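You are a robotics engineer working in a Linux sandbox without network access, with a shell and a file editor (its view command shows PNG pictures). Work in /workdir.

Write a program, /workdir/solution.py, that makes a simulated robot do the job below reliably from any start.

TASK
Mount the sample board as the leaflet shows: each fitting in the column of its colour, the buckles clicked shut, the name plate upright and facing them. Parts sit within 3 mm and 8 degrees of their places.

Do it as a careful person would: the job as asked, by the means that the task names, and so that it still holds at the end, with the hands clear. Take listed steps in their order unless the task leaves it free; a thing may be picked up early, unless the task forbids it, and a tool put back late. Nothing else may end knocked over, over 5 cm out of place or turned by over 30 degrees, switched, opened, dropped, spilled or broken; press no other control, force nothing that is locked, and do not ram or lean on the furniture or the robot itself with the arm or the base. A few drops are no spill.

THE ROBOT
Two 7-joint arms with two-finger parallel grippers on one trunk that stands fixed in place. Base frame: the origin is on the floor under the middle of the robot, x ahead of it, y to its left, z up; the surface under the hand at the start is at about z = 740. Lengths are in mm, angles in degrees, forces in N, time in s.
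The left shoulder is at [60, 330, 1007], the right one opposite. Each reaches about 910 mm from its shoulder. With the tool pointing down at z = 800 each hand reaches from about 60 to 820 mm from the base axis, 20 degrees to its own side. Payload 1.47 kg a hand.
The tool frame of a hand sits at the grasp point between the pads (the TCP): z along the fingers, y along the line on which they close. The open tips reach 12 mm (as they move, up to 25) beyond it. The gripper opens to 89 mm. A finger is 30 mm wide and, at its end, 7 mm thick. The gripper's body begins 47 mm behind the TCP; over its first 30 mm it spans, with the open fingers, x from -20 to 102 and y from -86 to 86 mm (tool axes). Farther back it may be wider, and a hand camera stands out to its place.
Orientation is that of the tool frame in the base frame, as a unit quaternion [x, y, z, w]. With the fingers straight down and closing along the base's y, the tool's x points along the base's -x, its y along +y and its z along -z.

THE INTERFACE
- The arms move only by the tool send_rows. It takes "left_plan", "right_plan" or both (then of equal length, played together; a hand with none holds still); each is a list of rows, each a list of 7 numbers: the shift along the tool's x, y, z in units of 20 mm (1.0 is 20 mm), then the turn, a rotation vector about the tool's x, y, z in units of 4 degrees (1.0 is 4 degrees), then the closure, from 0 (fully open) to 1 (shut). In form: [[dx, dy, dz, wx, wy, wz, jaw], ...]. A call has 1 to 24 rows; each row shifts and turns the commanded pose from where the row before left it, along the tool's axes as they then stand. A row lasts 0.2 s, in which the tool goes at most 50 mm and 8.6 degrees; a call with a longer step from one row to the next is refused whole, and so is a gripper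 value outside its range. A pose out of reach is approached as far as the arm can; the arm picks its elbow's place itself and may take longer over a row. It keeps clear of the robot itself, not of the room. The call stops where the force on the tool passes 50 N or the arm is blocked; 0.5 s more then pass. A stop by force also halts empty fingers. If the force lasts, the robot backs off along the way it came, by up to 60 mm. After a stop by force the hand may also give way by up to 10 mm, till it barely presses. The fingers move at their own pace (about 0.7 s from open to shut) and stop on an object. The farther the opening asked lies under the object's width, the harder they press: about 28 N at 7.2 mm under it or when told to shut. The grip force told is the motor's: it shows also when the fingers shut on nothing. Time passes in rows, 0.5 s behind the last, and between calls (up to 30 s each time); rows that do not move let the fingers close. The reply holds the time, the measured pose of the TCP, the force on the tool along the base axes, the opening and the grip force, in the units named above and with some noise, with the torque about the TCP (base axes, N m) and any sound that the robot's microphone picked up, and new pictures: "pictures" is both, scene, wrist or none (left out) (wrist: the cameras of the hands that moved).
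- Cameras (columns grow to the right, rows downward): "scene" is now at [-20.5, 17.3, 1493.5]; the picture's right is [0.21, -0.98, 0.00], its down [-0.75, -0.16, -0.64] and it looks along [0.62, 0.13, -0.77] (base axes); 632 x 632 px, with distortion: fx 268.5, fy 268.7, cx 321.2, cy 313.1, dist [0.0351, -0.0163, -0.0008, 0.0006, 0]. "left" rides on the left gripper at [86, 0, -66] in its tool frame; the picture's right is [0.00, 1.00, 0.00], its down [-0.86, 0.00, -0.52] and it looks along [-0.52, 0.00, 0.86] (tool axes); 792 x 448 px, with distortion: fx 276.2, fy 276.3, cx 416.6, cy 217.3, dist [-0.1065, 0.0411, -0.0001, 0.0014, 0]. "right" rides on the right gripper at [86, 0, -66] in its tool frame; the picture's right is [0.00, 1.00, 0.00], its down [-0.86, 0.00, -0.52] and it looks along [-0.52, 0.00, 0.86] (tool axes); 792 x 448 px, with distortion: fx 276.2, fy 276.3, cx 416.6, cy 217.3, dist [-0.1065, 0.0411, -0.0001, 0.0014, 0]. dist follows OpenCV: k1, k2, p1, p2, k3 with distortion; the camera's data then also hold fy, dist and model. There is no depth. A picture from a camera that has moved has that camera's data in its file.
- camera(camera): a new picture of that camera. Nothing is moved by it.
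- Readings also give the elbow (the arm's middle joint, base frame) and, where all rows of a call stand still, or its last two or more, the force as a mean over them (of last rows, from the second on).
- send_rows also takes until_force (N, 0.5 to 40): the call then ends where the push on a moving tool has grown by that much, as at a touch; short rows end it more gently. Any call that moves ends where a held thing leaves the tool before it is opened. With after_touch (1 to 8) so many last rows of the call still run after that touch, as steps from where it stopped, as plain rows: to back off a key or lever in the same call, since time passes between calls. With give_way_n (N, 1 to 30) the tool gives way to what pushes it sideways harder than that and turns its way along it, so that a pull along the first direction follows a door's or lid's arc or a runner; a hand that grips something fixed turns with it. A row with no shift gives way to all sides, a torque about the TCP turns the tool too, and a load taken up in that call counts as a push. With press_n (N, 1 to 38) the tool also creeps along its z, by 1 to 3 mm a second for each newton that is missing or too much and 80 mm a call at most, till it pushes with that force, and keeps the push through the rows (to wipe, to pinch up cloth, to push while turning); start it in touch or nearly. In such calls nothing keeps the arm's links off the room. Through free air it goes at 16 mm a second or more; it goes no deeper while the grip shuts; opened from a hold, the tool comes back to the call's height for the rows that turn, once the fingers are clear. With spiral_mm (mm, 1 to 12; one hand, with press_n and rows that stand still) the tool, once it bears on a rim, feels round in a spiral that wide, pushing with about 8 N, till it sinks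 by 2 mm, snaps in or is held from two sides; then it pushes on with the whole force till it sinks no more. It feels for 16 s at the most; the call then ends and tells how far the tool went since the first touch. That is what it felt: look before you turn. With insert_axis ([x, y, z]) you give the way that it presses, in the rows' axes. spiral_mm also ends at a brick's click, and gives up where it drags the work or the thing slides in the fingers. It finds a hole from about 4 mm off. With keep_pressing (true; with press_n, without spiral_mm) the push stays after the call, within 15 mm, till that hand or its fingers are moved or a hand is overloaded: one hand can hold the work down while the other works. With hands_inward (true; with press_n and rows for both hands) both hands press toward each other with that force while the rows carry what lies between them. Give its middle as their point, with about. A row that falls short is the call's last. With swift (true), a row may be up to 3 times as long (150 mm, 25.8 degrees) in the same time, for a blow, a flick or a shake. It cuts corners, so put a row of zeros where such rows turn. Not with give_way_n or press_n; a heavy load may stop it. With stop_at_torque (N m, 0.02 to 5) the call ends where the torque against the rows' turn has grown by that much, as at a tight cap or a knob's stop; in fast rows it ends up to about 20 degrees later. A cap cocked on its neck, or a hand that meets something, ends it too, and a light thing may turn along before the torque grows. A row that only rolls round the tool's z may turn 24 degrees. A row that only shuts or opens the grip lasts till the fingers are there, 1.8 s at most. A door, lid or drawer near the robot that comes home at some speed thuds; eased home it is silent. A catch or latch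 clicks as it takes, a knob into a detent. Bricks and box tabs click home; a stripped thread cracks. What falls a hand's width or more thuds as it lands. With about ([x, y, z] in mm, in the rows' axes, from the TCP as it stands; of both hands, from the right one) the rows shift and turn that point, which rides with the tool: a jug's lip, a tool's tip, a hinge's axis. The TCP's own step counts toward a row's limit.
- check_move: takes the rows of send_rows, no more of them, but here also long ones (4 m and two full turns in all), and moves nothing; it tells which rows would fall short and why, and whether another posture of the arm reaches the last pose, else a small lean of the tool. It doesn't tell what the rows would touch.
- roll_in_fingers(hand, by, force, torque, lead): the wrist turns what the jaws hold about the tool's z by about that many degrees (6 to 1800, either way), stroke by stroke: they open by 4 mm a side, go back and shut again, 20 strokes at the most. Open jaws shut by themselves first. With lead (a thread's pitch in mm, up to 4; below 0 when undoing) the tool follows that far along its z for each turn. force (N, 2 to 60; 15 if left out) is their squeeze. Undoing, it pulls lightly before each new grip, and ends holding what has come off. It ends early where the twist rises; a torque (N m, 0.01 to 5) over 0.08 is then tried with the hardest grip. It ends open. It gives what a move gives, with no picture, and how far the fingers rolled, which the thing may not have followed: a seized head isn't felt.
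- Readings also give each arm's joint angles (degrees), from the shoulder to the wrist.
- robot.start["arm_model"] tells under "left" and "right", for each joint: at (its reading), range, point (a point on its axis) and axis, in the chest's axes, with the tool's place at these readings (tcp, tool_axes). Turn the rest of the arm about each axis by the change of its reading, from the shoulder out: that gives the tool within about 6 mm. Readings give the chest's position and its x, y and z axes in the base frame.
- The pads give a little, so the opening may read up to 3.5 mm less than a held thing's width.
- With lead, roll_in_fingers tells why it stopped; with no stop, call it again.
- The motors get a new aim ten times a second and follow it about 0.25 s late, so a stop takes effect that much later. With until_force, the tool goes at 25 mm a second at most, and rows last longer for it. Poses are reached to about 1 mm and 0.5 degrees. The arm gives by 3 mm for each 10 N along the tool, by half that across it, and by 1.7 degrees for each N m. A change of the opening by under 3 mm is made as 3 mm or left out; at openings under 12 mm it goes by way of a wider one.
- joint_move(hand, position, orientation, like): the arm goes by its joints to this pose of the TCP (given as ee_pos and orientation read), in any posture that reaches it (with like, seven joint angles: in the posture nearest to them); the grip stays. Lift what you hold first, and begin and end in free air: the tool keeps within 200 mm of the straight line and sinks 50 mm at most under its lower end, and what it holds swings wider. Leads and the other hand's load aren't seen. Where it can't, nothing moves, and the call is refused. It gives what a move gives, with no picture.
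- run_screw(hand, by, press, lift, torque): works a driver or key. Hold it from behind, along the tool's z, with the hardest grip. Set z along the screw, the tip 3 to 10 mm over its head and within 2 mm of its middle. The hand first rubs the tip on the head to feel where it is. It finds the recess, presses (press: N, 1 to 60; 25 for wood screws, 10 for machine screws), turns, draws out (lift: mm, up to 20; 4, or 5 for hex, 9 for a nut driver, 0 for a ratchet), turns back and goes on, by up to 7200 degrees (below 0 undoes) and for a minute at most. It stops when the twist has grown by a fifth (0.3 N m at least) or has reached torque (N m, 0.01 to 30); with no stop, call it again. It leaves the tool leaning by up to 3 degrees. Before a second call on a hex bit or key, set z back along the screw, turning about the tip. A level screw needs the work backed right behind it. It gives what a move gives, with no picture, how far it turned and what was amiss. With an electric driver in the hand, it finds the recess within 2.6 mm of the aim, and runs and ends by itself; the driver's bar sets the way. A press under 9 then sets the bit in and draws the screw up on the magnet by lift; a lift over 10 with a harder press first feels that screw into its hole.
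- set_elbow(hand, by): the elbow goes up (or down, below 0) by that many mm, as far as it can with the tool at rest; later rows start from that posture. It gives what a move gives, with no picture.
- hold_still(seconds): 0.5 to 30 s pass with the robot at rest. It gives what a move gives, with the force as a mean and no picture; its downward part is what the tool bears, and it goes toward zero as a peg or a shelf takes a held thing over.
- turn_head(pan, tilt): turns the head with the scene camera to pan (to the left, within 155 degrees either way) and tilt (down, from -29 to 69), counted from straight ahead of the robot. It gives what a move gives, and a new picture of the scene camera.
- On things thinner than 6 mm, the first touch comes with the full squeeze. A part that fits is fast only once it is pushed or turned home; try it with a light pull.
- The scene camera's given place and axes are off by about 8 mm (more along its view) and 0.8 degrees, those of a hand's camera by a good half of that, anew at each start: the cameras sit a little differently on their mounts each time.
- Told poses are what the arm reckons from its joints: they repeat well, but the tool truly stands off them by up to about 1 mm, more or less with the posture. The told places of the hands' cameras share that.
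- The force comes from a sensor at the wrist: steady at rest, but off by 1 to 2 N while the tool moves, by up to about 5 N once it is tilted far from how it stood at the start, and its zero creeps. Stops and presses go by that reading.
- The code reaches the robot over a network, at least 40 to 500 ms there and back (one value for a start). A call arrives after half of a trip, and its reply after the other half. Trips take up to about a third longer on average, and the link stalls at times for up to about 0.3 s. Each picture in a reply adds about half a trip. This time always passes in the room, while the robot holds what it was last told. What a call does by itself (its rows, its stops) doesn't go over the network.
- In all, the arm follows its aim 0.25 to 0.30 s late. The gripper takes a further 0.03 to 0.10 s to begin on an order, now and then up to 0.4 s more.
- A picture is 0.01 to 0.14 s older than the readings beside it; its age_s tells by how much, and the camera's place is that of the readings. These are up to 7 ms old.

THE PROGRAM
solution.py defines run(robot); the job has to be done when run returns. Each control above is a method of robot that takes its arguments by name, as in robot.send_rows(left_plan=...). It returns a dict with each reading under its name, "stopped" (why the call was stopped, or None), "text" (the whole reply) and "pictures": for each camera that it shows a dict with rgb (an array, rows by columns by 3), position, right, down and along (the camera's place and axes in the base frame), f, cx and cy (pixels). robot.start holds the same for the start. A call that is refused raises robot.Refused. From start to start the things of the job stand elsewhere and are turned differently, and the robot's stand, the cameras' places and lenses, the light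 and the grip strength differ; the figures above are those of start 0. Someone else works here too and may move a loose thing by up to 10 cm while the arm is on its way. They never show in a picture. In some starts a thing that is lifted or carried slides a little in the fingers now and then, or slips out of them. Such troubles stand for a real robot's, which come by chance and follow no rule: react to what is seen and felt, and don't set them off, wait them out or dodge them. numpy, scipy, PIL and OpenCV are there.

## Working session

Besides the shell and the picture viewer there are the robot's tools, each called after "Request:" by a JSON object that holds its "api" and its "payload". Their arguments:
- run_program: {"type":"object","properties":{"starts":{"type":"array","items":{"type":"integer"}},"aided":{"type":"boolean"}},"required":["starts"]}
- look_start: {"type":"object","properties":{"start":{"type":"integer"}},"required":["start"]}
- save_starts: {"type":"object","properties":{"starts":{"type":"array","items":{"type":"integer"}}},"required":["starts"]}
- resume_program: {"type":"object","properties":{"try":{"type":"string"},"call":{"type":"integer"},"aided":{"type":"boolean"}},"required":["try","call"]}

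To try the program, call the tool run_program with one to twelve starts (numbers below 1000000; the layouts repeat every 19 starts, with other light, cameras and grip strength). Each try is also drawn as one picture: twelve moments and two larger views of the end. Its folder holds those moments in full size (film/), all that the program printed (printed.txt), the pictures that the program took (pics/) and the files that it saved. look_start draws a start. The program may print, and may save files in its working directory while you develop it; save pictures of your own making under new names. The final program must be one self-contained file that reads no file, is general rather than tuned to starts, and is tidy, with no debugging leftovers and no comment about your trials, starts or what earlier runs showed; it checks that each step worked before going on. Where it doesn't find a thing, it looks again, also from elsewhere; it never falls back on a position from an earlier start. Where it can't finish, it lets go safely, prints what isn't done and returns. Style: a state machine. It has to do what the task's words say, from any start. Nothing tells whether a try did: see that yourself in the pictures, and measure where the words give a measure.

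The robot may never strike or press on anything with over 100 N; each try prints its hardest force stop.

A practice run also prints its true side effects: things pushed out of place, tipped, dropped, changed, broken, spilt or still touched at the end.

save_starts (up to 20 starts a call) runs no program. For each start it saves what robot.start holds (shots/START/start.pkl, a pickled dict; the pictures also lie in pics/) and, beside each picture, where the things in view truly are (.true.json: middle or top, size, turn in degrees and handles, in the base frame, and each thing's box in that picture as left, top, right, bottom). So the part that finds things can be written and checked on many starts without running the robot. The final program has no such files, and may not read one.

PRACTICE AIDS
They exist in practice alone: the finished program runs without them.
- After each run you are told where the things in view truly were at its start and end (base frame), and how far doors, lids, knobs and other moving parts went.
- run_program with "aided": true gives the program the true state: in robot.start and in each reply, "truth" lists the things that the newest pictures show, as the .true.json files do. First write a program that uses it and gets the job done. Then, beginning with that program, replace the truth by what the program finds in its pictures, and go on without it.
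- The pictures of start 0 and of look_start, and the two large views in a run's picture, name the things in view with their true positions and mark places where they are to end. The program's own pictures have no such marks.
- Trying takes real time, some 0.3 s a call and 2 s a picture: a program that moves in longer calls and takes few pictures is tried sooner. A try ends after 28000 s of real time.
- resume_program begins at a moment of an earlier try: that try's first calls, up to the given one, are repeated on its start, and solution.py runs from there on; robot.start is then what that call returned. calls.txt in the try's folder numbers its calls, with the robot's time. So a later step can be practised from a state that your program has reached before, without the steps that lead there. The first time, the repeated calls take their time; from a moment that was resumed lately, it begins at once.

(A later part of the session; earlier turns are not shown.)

View /workdir/v/a.png

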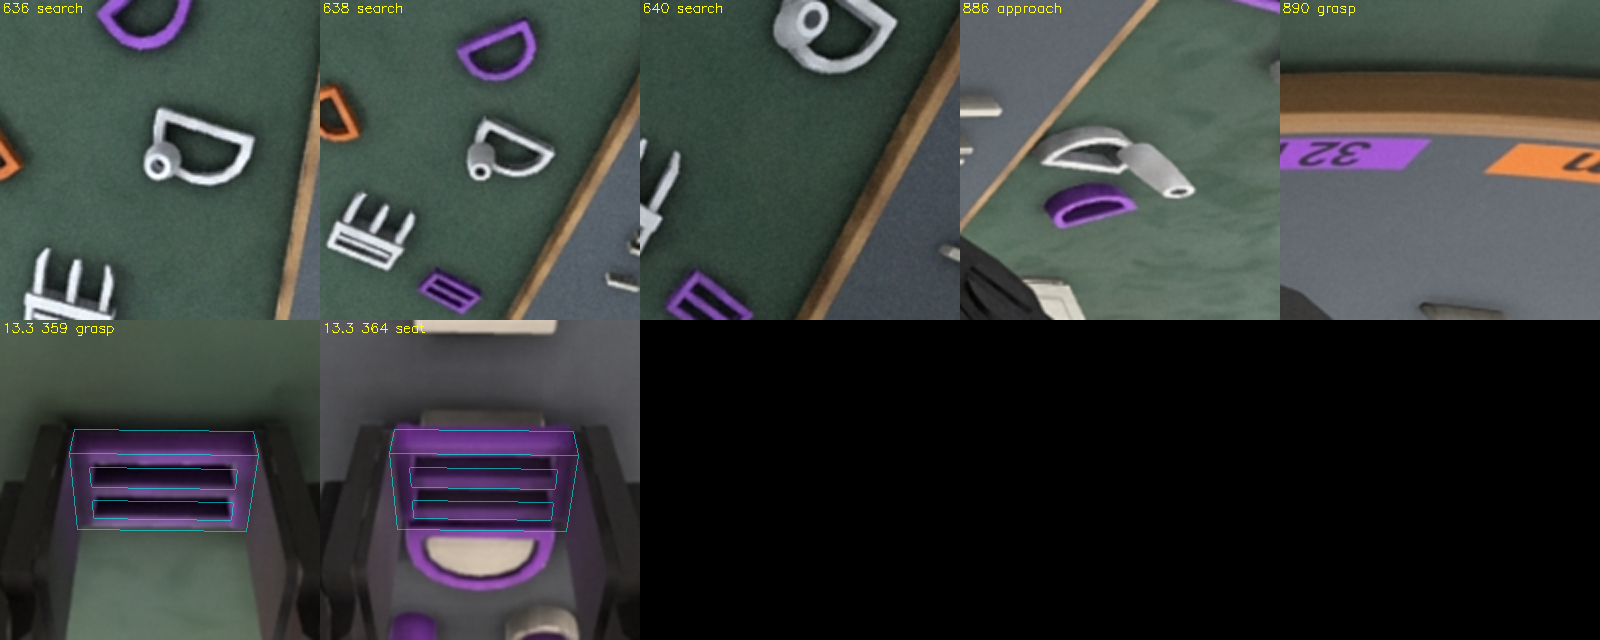

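```bash
cd /workdir && wc -l src/*.py && cat src/a_shapes.py
```

```text
  300 src/a_shapes.py
  203 src/b_vision.py
  218 src/c_find.py
  215 src/d_hand.py
  407 src/e_world.py
  202 src/f_plan.py
  398 src/g_job.py
   69 src/z_debug.py
 2012 total
"""Mounts the sample board in the leaflet's order.

Lengths are in mm and angles in degrees; poses are 4x4 matrices, in the base
frame unless named otherwise. The board's frame lies in the middle of its top,
x from the labels to the name plate. A part's frame lies in the middle of its
underside and has the board's axes once the part is mounted.
"""
import itertools

import cv2
import numpy as np
from scipy.ndimage import gaussian_filter1d, map_coordinates
from scipy.optimize import least_squares, linear_sum_assignment
from scipy.spatial.transform import Rotation

inv = np.linalg.inv
norm = np.linalg.norm


# ---------------------------------------------------------------- poses

def frame(x=0.0, y=0.0, z=0.0, yaw=0.0, pitch=0.0, roll=0.0):
    pose = np.eye(4)
    pose[:3, :3] = Rotation.from_euler('ZYX', [yaw, pitch, roll], degrees=True).as_matrix()
    pose[:3, 3] = x, y, z
    return pose


def from_twist(twist):
    """The pose of a shift and a rotation vector."""
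    pose = np.eye(4)
    pose[:3, :3] = cv2.Rodrigues(np.radians(np.asarray(twist[3:], float)))[0]
    pose[:3, 3] = twist[:3]
    return pose


def to_twist(pose):
    return np.r_[pose[:3, 3], Rotation.from_matrix(pose[:3, :3]).as_rotvec(degrees=True)]


def nudged(pose, twist):
    """The pose shifted along, and turned about, the base axes at its own origin."""
    out = pose.copy()
    out[:3, :3] = from_twist(twist)[:3, :3] @ pose[:3, :3]
    out[:3, 3] += twist[:3]
    return out


def shifted(pose, shift):
    out = pose.copy()
    out[:3, 3] += shift
    return out


def raised(pose, height):
    return shifted(pose, (0.0, 0.0, height))


def difference(pose, origin):
    """The twist that nudges origin to pose."""
    turn = Rotation.from_matrix(pose[:3, :3] @ origin[:3, :3].T)
    return np.r_[pose[:3, 3] - origin[:3, 3], turn.as_rotvec(degrees=True)]


def apply(pose, points):
    return np.asarray(points, float) @ pose[:3, :3].T + pose[:3, 3]


def heading(pose):
    return np.degrees(np.arctan2(pose[1, 0], pose[0, 0]))


def wrap(angle):
    return (angle + 180.0) % 360.0 - 180.0


# ---------------------------------------------------------------- shapes

def rectangle(x0, x1, y0, y1):
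    return np.array([(x0, y0), (x1, y0), (x1, y1), (x0, y1)], float)


def circle(radius, x=0.0, y=0.0, count=20):
    angles = np.arange(count) * 2 * np.pi / count
    return np.c_[x + radius * np.cos(angles), y + radius * np.sin(angles)]


def dee(back, straight, front, half_width):
    """A D's outline: flat at x = back, with straight sides up to x = straight."""
    angles = np.radians(np.linspace(-90, 90, 15))
    bow = np.c_[straight + (front - straight) * np.cos(angles), half_width * np.sin(angles)]
    return np.vstack([[(back, -half_width)], bow, [(back, half_width)]])


def mirrored(half):
    """A whole outline from its half on the +y side, given from +x to -x."""
    half = np.array(half, float)
    return np.vstack([half, half[::-1] * (1, -1)])


class Shape:
    """Flat faces in groups. Painting goes from the far group to the near one,
    and within a group from the walls to the caps."""

    def __init__(self):
        self.points = np.zeros((0, 3))
        self.loops, self.normals, self.centres = [], [], []
        self.groups, self.caps, self.inner = [], [], []

    def _ring(self, outline, z):
        first = len(self.points)
        self.points = np.vstack([self.points, np.c_[outline, np.broadcast_to(z, len(outline))]])
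        return np.arange(first, len(self.points))

    def _face(self, loops, normal, group, cap, inner=False):
        self.loops.append(loops)
        self.normals.append(np.array(normal) / norm(normal))
        self.centres.append(self.points[loops[0]].mean(0))
        self.groups.append(group)
        self.caps.append(cap)
        self.inner.append(inner)

    def _walls(self, low, high, group, inner):
        for i in range(len(low)):
            quad = np.array([low[i - 1], low[i], high[i], high[i - 1]])
            a, b, c, d = self.points[quad]
            self._face([quad], np.cross(c - a, d - b) * (-1 if inner else 1), group, False, inner)

    def tube(self, levels, holes=(), group=0):
        """A body through anticlockwise outlines at rising heights, with holes right through it."""
        rings = [self._ring(outline, z) for z, outline in levels]
        for low, high in zip(rings, rings[1:]):
            self._walls(low, high, group, False)
        bottom, top = [rings[0]], [rings[-1]]
        for hole in holes:
            bottom.append(self._ring(hole, levels[0][0]))
            top.append(self._ring(hole, levels[-1][0]))
            self._walls(bottom[-1], top[-1], group, True)
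        self._face(bottom, (0, 0, -1), group, True)
        self._face(top, (0, 0, 1), group, True)
        return self

    def prism(self, outline, z0, z1, holes=(), group=0):
        return self.tube([(z0, outline), (z1, outline)], holes, group)

    def opening(self, points, normal, group=0):
        """A dark opening in a wall."""
        self._face([self._ring(points[:, :2], points[:, 2])], normal, group, True, True)
        return self

    def done(self):
        self.normals, self.centres = np.array(self.normals), np.array(self.centres)
        self.groups, self.caps, self.inner = map(np.array, (self.groups, self.caps, self.inner))
        self.group_centres = np.array([self.centres[self.groups == g].mean(0) for g in self.groups])
        self.low, self.high = self.points.min(0), self.points.max(0)
        self.middle = (self.low + self.high) / 2
        return self


LETTERING_Z = 20.5
LOCK_HOLE_Z = 15.2


def plate_shape(_):
    return Shape().prism(rectangle(-5, 5, -50, 50), 0, 32).done()


def lock_shape(_):
    shape = Shape()
    for group, (radius, z0, z1) in enumerate(((8.0, 0, 21), (5.3, 21, 25), (7.3, 25, 30))):
        shape.prism(circle(radius), z0, z1, group=group)
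    y, z = circle(2.6, 0, LOCK_HOLE_Z, 12).T
    for side in (1, -1):
        shape.opening(np.c_[side * np.sqrt(64 - y ** 2), y, z], (side, 0, 0))
    return shape.done()


def cord_end_shape(_):
    profile = ((0, 7.5), (5, 7.9), (12, 7.3), (19, 6.0))
    return Shape().tube([(z, circle(radius)) for z, radius in profile], [circle(3.2)]).done()


def ring_depth(strap):
    return 18.5 + strap * 0.285


def ring_shape(strap):
    back, front = -ring_depth(strap) / 2, ring_depth(strap) / 2
    hole = dee(back + 4.5, back + 9.5, front - 4.5, strap / 2)
    return Shape().prism(dee(back, back + 9.5, front, strap / 2 + 4.5), 0, 8, [hole]).done()


def slider_shape(strap):
    half = strap / 2
    slots = [rectangle(-8, -2, -half, half), rectangle(2, 8, -half, half)]
    return Shape().prism(rectangle(-12, 12, -half - 4, half + 4), 0, 8, slots).done()


def housing_shape(strap):
    half, wide = strap / 2, strap / 2 + 5
    outline = mirrored([(23, wide - 1), (12, wide - 1), (12, wide), (7, wide), (2, wide - 7),
                        (-8, wide - 7), (-13.5, wide), (-23, wide)])
    shape = Shape().prism(outline, 0, 12, [rectangle(12, 18, -half, half)])
    y, z = rectangle(2 - wide, wide - 2, 2, 10).T
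    return shape.opening(np.c_[np.full(4, -23.0), y, z], (-1, 0, 0)).done()


def plug_shape(strap):
    half, wide = strap / 2, strap / 2 + 5
    outline = mirrored([(-2, wide), (-9.3, wide), (-9.3, wide - 1), (-26, wide - 1)])
    shape = Shape().prism(outline, 0, 12, [rectangle(-21, -9.3, -half, half)])
    shape.prism(rectangle(-17, -13.3, -half, half), 3, 9)
    prong = np.array([(-2, -7.3), (26, -7.3), (26, -6), (19, -3.3), (-2, -3.3)]) + (0, wide)
    middle = mirrored([(24, 0.7), (20, 2), (-2, 2)])
    for outline in (prong, prong[::-1] * (1, -1), middle):
        shape.prism(outline, 2.5, 9.5, group=1)
    return shape.done()


# ---------------------------------------------------------------- the board and its parts

TABLE_Z = 740.0
BOARD_THICKNESS = 16.0
BOARD_HALF = np.array([131.0, 149.0])
FIELD_HALF = np.array([126.5, 144.1])
COLUMNS = {'white': (38.0, -95.0), 'purple': (32.0, 0.0), 'orange': (25.0, 95.0)}  # strap, y
SHAPES = {'name plate': plate_shape, 'barrel lock': lock_shape, 'cord end': cord_end_shape,
          'strap ring': ring_shape, 'strap slider': slider_shape,
          'buckle housing': housing_shape, 'buckle prong': plug_shape}  # in the leaflet's order
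HOLDER_HEIGHT = {'name plate': 8.3, 'barrel lock': 7.0, 'cord end': 13.0, 'strap ring': 6.0,
                 'strap slider': 8.0, 'buckle housing': 8.0, 'buckle prong': 10.0}
BOSS_X = 39.4


def place_on_board(kind, colour):
    """Where a part belongs, in the board's frame."""
    if kind == 'name plate':
        return frame(120.5)
    strap, y = COLUMNS[colour]
    x, aside = {'barrel lock': (92.5, 22), 'cord end': (92.5, -22),
                'strap ring': (BOSS_X - 5.45 + ring_depth(strap) / 2, 0), 'strap slider': (6.5, 0),
                'buckle housing': (-44.5, 0), 'buckle prong': (-65.5, 0)}[kind]
    return frame(x, y + aside)


def label_outline(colour):
    y = COLUMNS[colour][1]
    return rectangle(-124.1, -110.0, y - 37.6, y + 37.6)


def holder_outlines():
    """Outline, holes and height of each holder on the board."""
    holders = [(rectangle(110.5, 130.5, -55, 55), [rectangle(114.8, 126.2, -50.8, 50.8)], 8.3)]
    for strap, y in COLUMNS.values():
        half = strap / 2 - 1.05
        for x in (-29.5, 1.5, 11.5):
            holders.append((rectangle(x - 2.15, x + 2.15, y - half, y + half), [], 8.0))
        front = BOSS_X + ring_depth(strap) - 10.9
        holders.append((dee(BOSS_X, BOSS_X + 3.9, front, half) + (0, y), [], 6.0))
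        holders.append((circle(12, 92.5, y + 22), [circle(8.6, 92.5, y + 22)], 7.0))
        holders.append((circle(2.6, 92.5, y - 22, 8), [], 12.5))
    return holders


def holders_shape():
    shape = Shape()
    for outline, holes, height in holder_outlines():
        shape.prism(outline, 0, height, holes)
    return shape.done()


HOLDERS = holders_shape()


# ---------------------------------------------------------------- the gripper

JAW_SPAN = 88.8
CAMERA_AT = (86.0, 0.0, -66.0)


def tip_depth(opening):
    """How far the finger tips reach beyond the TCP."""
    return np.interp(opening, [0, 8, 22, 36, 49, 62, 76, 89],
                     [24.3, 25.1, 25.3, 24.6, 22.9, 20.7, 17.2, 12.4])


def finger_boxes(opening):
    """The fingers as boxes (x0, x1, y0, y1, z0, z1) in the tool frame."""
    tip, pad = tip_depth(opening), opening / 2
    knuckle = np.interp(opening, [8, 27, 53, 89], [57, 65, 75, 87])
    one = [(pad, pad + 7, tip - 10, tip), (pad, pad + 13, tip - 36, tip - 10),
           (pad, pad + 24, tip - 48, tip - 36), (pad, (pad + 24 + knuckle) / 2, tip - 56, tip - 48),
           (pad, knuckle, -100, tip - 56)]
    return [(-15, 15, min(s * y0, s * y1), max(s * y0, s * y1), z0, z1)
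            for y0, y1, z0, z1 in one for s in (1, -1)]


BODY_BOXES = [(-24, 32, -54, 54, -75, -47), (-40, 40, -54, 54, -330, -62),
              (30, 113, -16, 16, -110, -60), (-58, -30, -30, 30, -125, -78)]
BODY_CORNERS = np.vstack([list(itertools.product(b[:2], b[2:4], b[4:])) for b in BODY_BOXES])
```

```bash
cd /workdir && cat src/b_vision.py src/c_find.py
```

```text
# ---------------------------------------------------------------- pictures

MAT_COLOUR = np.array([73.0, 90.0, 73.0])
FEATURES = {'orange': (1, 0, -1), 'purple': (0.3, -1, 0.7), 'white': (0.4, 0, 0.4)}


def told_pose(picture):
    u, _, v = np.linalg.svd(np.column_stack([picture[k] for k in ('right', 'down', 'along')]))
    pose = frame(*picture['position'])
    pose[:3, :3] = u @ v
    return pose


class View:
    """One picture with its camera's pose and, for a hand's camera, the state of that hand."""

    def __init__(self, picture, pose, tool=None, opening=JAW_SPAN):
        self.rgb = np.asarray(picture['rgb'])[..., :3].astype(np.float32)
        self.size = np.array(self.rgb.shape[1::-1])
        self.focal = np.array([picture['f'], picture.get('fy', picture['f'])])
        self.centre = np.array([picture['cx'], picture['cy']])
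        self.dist = np.array(picture.get('dist', np.zeros(5)), float)
        self.pose, self.tool, self.opening = pose, tool, opening
        self._classes = None

    def project(self, points):
        local = (np.asarray(points, float) - self.pose[:3, 3]) @ self.pose[:3, :3]
        depth = np.maximum(local[..., 2], 1.0)
        x, y = local[..., 0] / depth, local[..., 1] / depth
        k1, k2, p1, p2, k3 = self.dist
        r = np.minimum(x * x + y * y, 4.0)
        gain = 1 + r * (k1 + r * (k2 + r * k3))
        bent = np.stack([x * gain + 2 * p1 * x * y + p2 * (r + 2 * x * x),
                         y * gain + p1 * (r + 2 * y * y) + 2 * p2 * x * y], -1)
        return np.clip(bent * self.focal + self.centre, -9999, 9999)

    def at_height(self, pixels, z):
        """Where the pixels' rays meet the level z."""
        matrix = np.diag([*self.focal, 1.0])
        matrix[:2, 2] = self.centre
        flat = cv2.undistortPointsIter(np.array(pixels, float).reshape(-1, 1, 2), matrix,
                                       self.dist, None, None, (3, 40, 1e-6))[:, 0]
        rays = np.c_[flat, np.ones(len(flat))] @ self.pose[:3, :3].T
        reach = (z - self.pose[2, 3]) / np.minimum(rays[:, 2], -0.02)
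        return self.pose[:3, 3] + rays * reach[:, None]

    def lookup(self, image, points, outside=0):
        """The values of a picture-sized image at these points."""
        pixels = np.rint(self.project(points)).astype(int)
        inside = np.all((pixels >= 0) & (pixels < self.size), -1)
        pixels[~inside] = 0
        values = image[pixels[..., 1], pixels[..., 0]]
        values[~inside] = outside
        return values

    def cover(self, bodies, grow=0):
        """The mask of some convex bodies, each given by its points."""
        mask = np.zeros(self.rgb.shape[:2], np.uint8)
        for points in bodies:
            hull = cv2.convexHull(np.rint(self.project(points) * 8).astype(np.int32))
            cv2.fillConvexPoly(mask, hull, 1, shift=3)
        return grown(mask, grow)

    def hand_mask(self, grow):
        if self.tool is None:
            return self.cover([])
        boxes = [box[:4] + (max(box[4], -75), box[5])
                 for box in finger_boxes(self.opening) + BODY_BOXES[:1]]
        return self.cover([apply(self.tool, list(itertools.product(b[:2], b[2:4], b[4:])))
                           for b in boxes], grow)

    @property
    def classes(self):
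        """Masks by colour, balanced on the green mat. Yellow counts as orange."""
        if self._classes is None:
            smooth = cv2.GaussianBlur(self.rgb, (0, 0), 0.8) + 1
            r, g, b = cv2.split(smooth)
            green = (g > 1.08 * r) & (g > 1.05 * b) & (g > 45)
            if green.mean() > 0.02:
                r, g, b = cv2.split((smooth * MAT_COLOUR / np.median(smooth[green], 0)).astype('f'))
            low, high = np.minimum(np.minimum(r, g), b), np.maximum(np.maximum(r, g), b)
            self._classes = {
                'mat': (g > 1.1 * r) & (g > 1.1 * b) & (g > 25) & (g < 170),
                'field': (b > 1.02 * r) & (b > 0.98 * g) & (high < 1.35 * low) & (g > 45) & (g < 175),
                'orange': (r > 1.55 * b) & (r - b > 35) & (g < 1.15 * r),
                'purple': (b > 1.35 * g) & (r > 1.1 * g) & (b - g > 22),
                'white': (low > 115) & (high < 1.16 * low) | (smooth.min(2) > 215)}
        return self._classes


def grown(mask, pixels):
    disc = cv2.getStructuringElement(cv2.MORPH_ELLIPSE, (2 * pixels + 1,) * 2)
    return cv2.dilate(mask.astype(np.uint8), disc) > 0


def paint(view, shape, pose, box, fine=3):
    """Draws a shape into a box (left, top, right, bottom) of the view. The channels tell how
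    much of each pixel is top, wall and inside, and which way the wall faces."""
    eye = (view.pose[:3, 3] - pose[:3, 3]) @ pose[:3, :3]
    sight = eye - shape.centres
    front = np.flatnonzero(np.einsum('ij,ij->i', sight, shape.normals) > 0)
    nearness = np.where(shape.caps, -np.einsum('ij,ij->i', sight, shape.normals),
                        -norm(sight, axis=1))
    order = np.lexsort((nearness[front], shape.caps[front],
                        -norm(eye - shape.group_centres[front], axis=1)))
    normals = shape.normals @ pose[:3, :3].T
    across = np.cross(pose[:3, :3] @ eye, (0, 0, 1))
    up = np.clip(normals[:, 2], 0, 1)
    outer = ~shape.inner
    colours = np.c_[up * outer, (1 - up) * outer, shape.inner,
                    0.5 + 0.5 * outer * (normals @ across) / (norm(across) + 1e-9)] * 254
    pixels = view.project(apply(pose, shape.points)) - box[:2]
    pixels = np.rint(((pixels + 0.5) * fine - 0.5) * 16).astype(np.int32)
    width, height = box[2] - box[0], box[3] - box[1]
    canvas = np.zeros((height * fine, width * fine, 4), np.uint8)
    canvas[..., 3] = 127
    colours = colours.tolist()
    for i in front[order]:
        cv2.fillPoly(canvas, [pixels[loop] for loop in shape.loops[i]], colours[i], shift=4)
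    canvas = cv2.resize(canvas, (width, height), interpolation=cv2.INTER_AREA)
    return (canvas.astype(np.float32) - np.float32([0, 0, 0, 127])) / 254


def box_around(view, points, margin):
    pixels = view.project(points)
    low = np.clip(np.floor(pixels.min(0)) - margin, 0, view.size - 2)
    high = np.clip(np.ceil(pixels.max(0)) + margin + 1, low + 2, view.size)
    return np.r_[low, high].astype(int)


def crop(image, box):
    return image[box[1]:box[3], box[0]:box[2]]


def shaded(layers, colour):
    """A likely look of painted layers: a bright top, dimmer walls and a dark inside."""
    return layers[..., :3] @ np.float32((1, 0.25, 0) if colour == 'white' else (1, 0.55, 0.2))


def feature(view, colour, box):
    return crop(view.rgb, box) @ np.float32(FEATURES[colour])


def fit_shape(view, shape, pose, freedoms, backdrop=(), rounds=5):
    """Moves a shape along the twists in freedoms till its shaded drawing matches the picture.
    backdrop: (shape, pose) of things behind it. Returns the pose and the share of the picture's
    contrast that the shape explains."""
    box = box_around(view, apply(pose, shape.points), 8)
    image = crop(view.rgb, box).reshape(-1, 3)
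    behind = [paint(view, *thing, box, 2)[..., :3] for thing in backdrop]
    behind = np.dstack(behind + [crop(view.hand_mask(0), box).astype(np.float32)])
    rows, columns = np.indices(behind.shape[:2], np.float32) / max(behind.shape)
    behind = np.dstack([behind, np.ones_like(rows), rows, columns])

    def basis(at, blur):
        layers = paint(view, shape, at, box)
        solid = layers[..., :3].sum(2)
        ground = np.dstack([behind, cv2.GaussianBlur(solid, (0, 0), 3)]) * (1 - solid[..., None])
        stack = cv2.GaussianBlur(np.dstack([layers, ground]), (0, 0), blur)
        return stack.reshape(len(image), -1), solid

    def solve(design, target, weight):
        weighted = design * weight[:, None]
        gram = (weighted.T @ design).astype(float)
        return np.linalg.solve(gram + 1e-2 * np.eye(len(gram)), weighted.T @ target)

    def pixel_step(twist):
        points = shape.points[::3]
        moved = view.project(apply(nudged(pose, twist * 0.01), points))
        return 0.007 / norm(moved - view.project(apply(pose, points)), axis=1).max()

    steps = [twist * pixel_step(twist) for twist in np.array(freedoms, float)]
    score = 0.0
    for turn in range(rounds + 1):
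        blur = 1.3 if turn < 2 else 0.9
        design, solid = basis(pose, blur)
        near = grown(solid > 0.5, 5).ravel().astype(np.float32)
        if solid.sum() < 12:
            return pose, 0.0
        miss = norm(image - design @ solve(design, image, near), axis=1)
        scale = max(2.5 * np.median(miss[near > 0]), 25.0)
        weight = near / (1 + (miss / scale) ** 2).astype(np.float32)
        colours = solve(design, image, weight)
        rest = image - design @ colours
        if turn == rounds:
            without = image - behind.reshape(len(image), -1) @ solve(
                behind.reshape(len(image), -1), image, weight)
            score = 1 - (weight @ (rest ** 2).sum(1)) / (weight @ (without ** 2).sum(1) + 1e-6)
            break
        slopes = np.stack([(basis(nudged(pose, s), blur)[0] - basis(nudged(pose, -s), blur)[0])
                           @ colours / 2 for s in steps], -1)
        for k in range(len(steps)):
            slopes[..., k] -= design @ solve(design, slopes[..., k], weight)
        gram = np.einsum('p,pck,pcl->kl', weight, slopes, slopes, optimize=True)
        pull = np.einsum('p,pck,pc->k', weight, slopes, rest, optimize=True)
        amounts = np.linalg.solve(gram + np.eye(len(steps)) * (1e-3 * np.trace(gram) + 1), pull)
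        pose = nudged(pose, np.clip(amounts, -3, 3) @ np.array(steps))
    return pose, score


ON_A_LEVEL = [(1, 0, 0, 0, 0, 0), (0, 1, 0, 0, 0, 0), (0, 0, 0, 0, 0, 1)]


# ---------------------------------------------------------------- finding the board

def board_drawing(yaw, scale):
    """The board from above in rough colours, rows along x and columns along y, and its mask."""
    half = int(norm(BOARD_HALF) * scale) + 8
    canvas = np.zeros((2 * half + 1, 2 * half + 1, 3), np.float32) + np.float32(MAT_COLOUR)
    (x, y), (fx, fy) = BOARD_HALF, FIELD_HALF
    paints = {'white': (215, 215, 215), 'purple': (150, 85, 180), 'orange': (205, 115, 60)}
    layers = [(rectangle(-x, x, -y, y), (170, 125, 85)), (rectangle(-fx, fx, -fy, fy), (100, 103, 112))]
    layers += [(label_outline(colour), paints[colour]) for colour in COLUMNS]
    layers += [(outline, (180, 178, 170)) for outline, _, _ in holder_outlines()]
    for outline, colour in layers:
        pixels = outline @ frame(yaw=yaw)[:2, :2].T * scale + half
        cv2.fillPoly(canvas, [np.rint(pixels[:, ::-1] * 8).astype(np.int32)], colour, shift=3)
    edge = int(np.max(np.abs(frame(yaw=yaw)[:2, :2]) @ BOARD_HALF) * scale) + 5
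    return canvas[half - edge:half + edge + 1, half - edge:half + edge + 1]


def contrasts(rgb):
    """Colour differences and brightness, without their slow changes."""
    r, g, b = cv2.split(np.log(rgb + 20))
    image = cv2.GaussianBlur(np.dstack([2 * (r - g), 2 * (b - g), 0.5 * g]), (0, 0), 1.0)
    return image - cv2.GaussianBlur(image, (0, 0), 8)


def spot_board(view, z, centre, reach, yaws, scale=0.4):
    """The board's rough pose within reach of centre, and how well it matches."""
    steps = np.arange(-reach - 210, reach + 210, 1 / scale)
    x, y = np.meshgrid(steps + centre[0], steps + centre[1], indexing='ij')
    pixels = view.project(np.dstack([x, y, np.full_like(x, z)])).astype(np.float32)
    plan = cv2.remap(cv2.GaussianBlur(view.rgb, (0, 0), 0.8), pixels, None, cv2.INTER_LINEAR)
    seen = cv2.remap((~view.hand_mask(12)).astype(np.uint8), pixels, None, cv2.INTER_NEAREST) > 0
    plan[~seen] = MAT_COLOUR
    plan = contrasts(plan) * ~grown(~seen, 2)[..., None]
    plan += np.random.default_rng(0).normal(0, 0.01, plan.shape).astype(np.float32)
    best = (None, 0.0)
    for yaw in yaws:
        drawing = contrasts(board_drawing(yaw, scale))
        _, score, _, corner = cv2.minMaxLoc(cv2.matchTemplate(plan, drawing, cv2.TM_CCORR_NORMED))
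        if score > best[1]:
            row, column = corner[1] + len(drawing) // 2, corner[0] + len(drawing) // 2
            best = (frame(x[row, column], y[row, column], z, yaw), score)
    return best


def edge_samples(outline, z, outward, channel, spacing):
    """Rows of point, normal from bright to dark, and the channel that shows the edge."""
    rows = []
    for a, b in zip(outline, np.roll(outline, -1, 0)):
        length = norm(b - a)
        count = max(1, int(length / spacing))
        normal = outward * np.array([b[1] - a[1], a[0] - b[0]]) / length
        rows += [(*(a + (b - a) * (i + 0.5) / count), z, *normal, 0, channel) for i in range(count)]
    return rows


def board_edges():
    rows = edge_samples(rectangle(*np.outer(FIELD_HALF, (-1, 1)).ravel()), 0, -1, 1, 6)
    for colour in COLUMNS:
        rows += edge_samples(label_outline(colour), 0, 1, 2, 5)
    for outline, holes, height in holder_outlines():
        if height < 10:
            rows += edge_samples(outline, height, 1, 0, 4)
            for hole in holes:
                rows += edge_samples(hole, height, -1, 0, 4)
    rows = np.array(rows)
    return rows[:, :3], rows[:, 3:6], rows[:, 6].astype(int)


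BOARD_EDGES = board_edges()


def find_edges(view, channels, points, normals, kinds, reach):
    """The nearest strong edge across each sample: its pixel, its normal and whether there is one."""
    pixels = view.project(points)
    along = view.project(points + np.cross((0, 0, 0.1), normals)) - pixels
    across = along[:, ::-1] * (1, -1) / (norm(along, axis=1)[:, None] + 1e-9)
    across *= np.sign(((view.project(points + 0.1 * normals) - pixels) * across).sum(1))[:, None]
    offsets = np.arange(-reach - 1.5, reach + 1.51, 0.25)
    line = pixels[:, None] + across[:, None] * offsets[:, None]
    layer = np.broadcast_to(kinds[:, None], line.shape[:2])
    profile = map_coordinates(channels, [layer, line[..., 1], line[..., 0]], order=1, mode='nearest')
    fall = -4 * gaussian_filter1d(profile, 2, axis=1, order=1, mode='nearest')
    peak = np.argmax(fall[:, 6:-6], 1) + 6
    a, b, c = (fall[np.arange(len(peak)), peak + k] for k in (-1, 0, 1))
    offset = offsets[peak] + 0.25 * np.clip(0.5 * (a - c) / (a - 2 * b + c - 1e-9), -1, 1)
    return pixels + across * offset[:, None], across, (b > 5) & (b >= a) & (b >= c)


def fit_board(view, board, hidden, reaches, doubt):
    """The board's pose as this view has it, and the share of its visible edges that agree.
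    doubt: how far (mm, degrees) the camera may stand off its pose."""
    points, normals, kinds = BOARD_EDGES
    free = ~hidden
    free[:4], free[-4:], free[:, :25], free[:, -25:] = False, False, False, False
    shown = view.lookup(free, apply(board, points), False)
    if shown.sum() < 40:
        return board, 0.0
    points, normals = apply(board, points[shown]), normals[shown] @ board[:3, :3].T
    kinds = kinds[shown]
    rgb = view.rgb
    channels = np.stack([rgb.mean(2), rgb[..., 0] - rgb[..., 2], rgb.max(2)])
    start, twist = view.pose, np.zeros(6)
    prior = 1 / np.repeat(doubt, 3) ** 2

    def misses(trial):
        view.pose = start @ from_twist(trial)
        return ((view.project(points) - found) * across).sum(1)

    for reach in reaches:
        view.pose = start @ from_twist(twist)
        found, across, good = find_edges(view, channels, points, normals, kinds, reach)
        slopes = np.stack([(misses(twist + step) - misses(twist)) * 1e3
                           for step in np.eye(6) * 1e-3], 1)
        scale = max(0.3, reach / 6)
        for _ in range(4):
            miss = misses(twist)
            weight = good * 0.1 / (scale ** 2 + miss ** 2)
            twist = twist - np.linalg.solve(slopes.T @ (slopes * weight[:, None]) + np.diag(prior),
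                                            slopes.T @ (weight * miss) + prior * twist)
    share = np.mean(good & (np.abs(misses(twist)) < 0.6))
    corrected, view.pose = view.pose, start
    return start @ inv(corrected) @ board, share


def solve_camera(sightings, camera, board):
    """The camera's pose on the tool and the board's pose, from first guesses of both and several
    (tool's pose, board in the camera's frame). The board is level and keeps its height."""
    def unpack(x):
        return camera @ from_twist(x[:6]), nudged(board, np.array([x[6], x[7], 0, 0, 0, x[8]]))

    def misses(x):
        mount, at = unpack(x)
        noise = np.repeat((0.4, 0.08), 3)
        rows = [to_twist(inv(tool @ mount) @ at @ inv(seen)) / noise for tool, seen in sightings]
        return np.concatenate(rows + [x[:6] / np.repeat((10.0, 1.0), 3)])

    result = least_squares(misses, np.zeros(9), loss='soft_l1')
    note('camera', result.x, np.sqrt(np.mean(result.fun ** 2)), len(sightings))
    return unpack(result.x)


# ---------------------------------------------------------------- finding the parts

class Blob:
    """A patch of one colour in a view."""

    def __init__(self, view, colour, labels, index, stats):
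        left, top, width, height, self.area = stats
        self.view, self.colour = view, colour
        self.box = np.r_[np.maximum((left - 13, top - 13), 0),
                         np.minimum((left + width + 13, top + height + 13), view.size)]
        self.mask = crop(labels, self.box) == index
        self.centre = np.array([left + (width - 1) / 2, top + (height - 1) / 2])
        self.span = np.hypot(width, height)
        self.rim = grown(self.mask, 6) & ~grown(self.mask, 3)
        self._image = None

    @property
    def image(self):
        """The patch's colour feature with everything else around it levelled out."""
        if self._image is None:
            image = feature(self.view, self.colour, self.box)
            level = np.median(image[self.rim])
            self._image = np.float32(grown(self.mask, 3) * np.maximum(image - level, 0))
        return self._image

    def match(self, shape, pose, slack=5):
        """How well the shape matches, and its pose after the best shift of up to slack pixels."""
        box = self.box + (slack, slack, -slack, -slack)
        drawing = shaded(paint(self.view, shape, pose, box, 2), self.colour)
        drawing = cv2.GaussianBlur(drawing, (0, 0), 1.0)
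        if drawing.std() < 1e-3:
            return 0.0, pose
        _, score, _, corner = cv2.minMaxLoc(
            cv2.matchTemplate(self.image, drawing, cv2.TM_CCOEFF_NORMED))
        middle = apply(pose, shape.middle)
        moved = self.view.at_height(self.view.project(middle) + corner - slack, middle[2])[0]
        return score, shifted(pose, moved - middle)


def find_blobs(view, ignore):
    """Whole patches in the parts' colours that lie on the mat or the board."""
    classes, blobs = view.classes, []
    hand = view.hand_mask(4)
    ground = classes['mat'] | classes['field'] | ignore
    for colour in FEATURES:
        mask = cv2.morphologyEx((classes[colour] & ~ignore).astype(np.uint8), cv2.MORPH_CLOSE,
                                np.ones((3, 3), np.uint8))
        count, labels, stats, _ = cv2.connectedComponentsWithStats(mask)
        for index in range(1, count):
            left, top, width, height, area = stats[index]
            if area < 30 or max(width, height) > 330 or min(left, top) < 2 \
                    or np.any(np.array([left + width, top + height]) > view.size - 2):
                continue
            blob = Blob(view, colour, labels, index, stats[index])
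            if not crop(hand, blob.box)[blob.mask].any() \
                    and crop(ground, blob.box)[blob.rim].mean() > 0.55:
                blobs.append(blob)
    return blobs


def identify(blob, options, level):
    """The best (score, pose) for each of the options (shape, rest, yaws) that could be the blob."""
    view, results = blob.view, []
    for shape, rest, yaws in options:
        middle = apply(rest, shape.middle)
        spot = view.at_height(blob.centre, level + middle[2])[0]
        trials = []
        for yaw in yaws:
            pose = frame(spot[0], spot[1], level, yaw) @ shifted(rest, (-middle[0], -middle[1], 0))
            span = norm(np.ptp(view.project(apply(pose, shape.points)), axis=0))
            if 0.6 * span - 3 < blob.span < 1.25 * span + 3:
                trials.append(blob.match(shape, pose))
        results.append(max(trials, key=lambda trial: trial[0], default=(0.0, None)))
    return results
```

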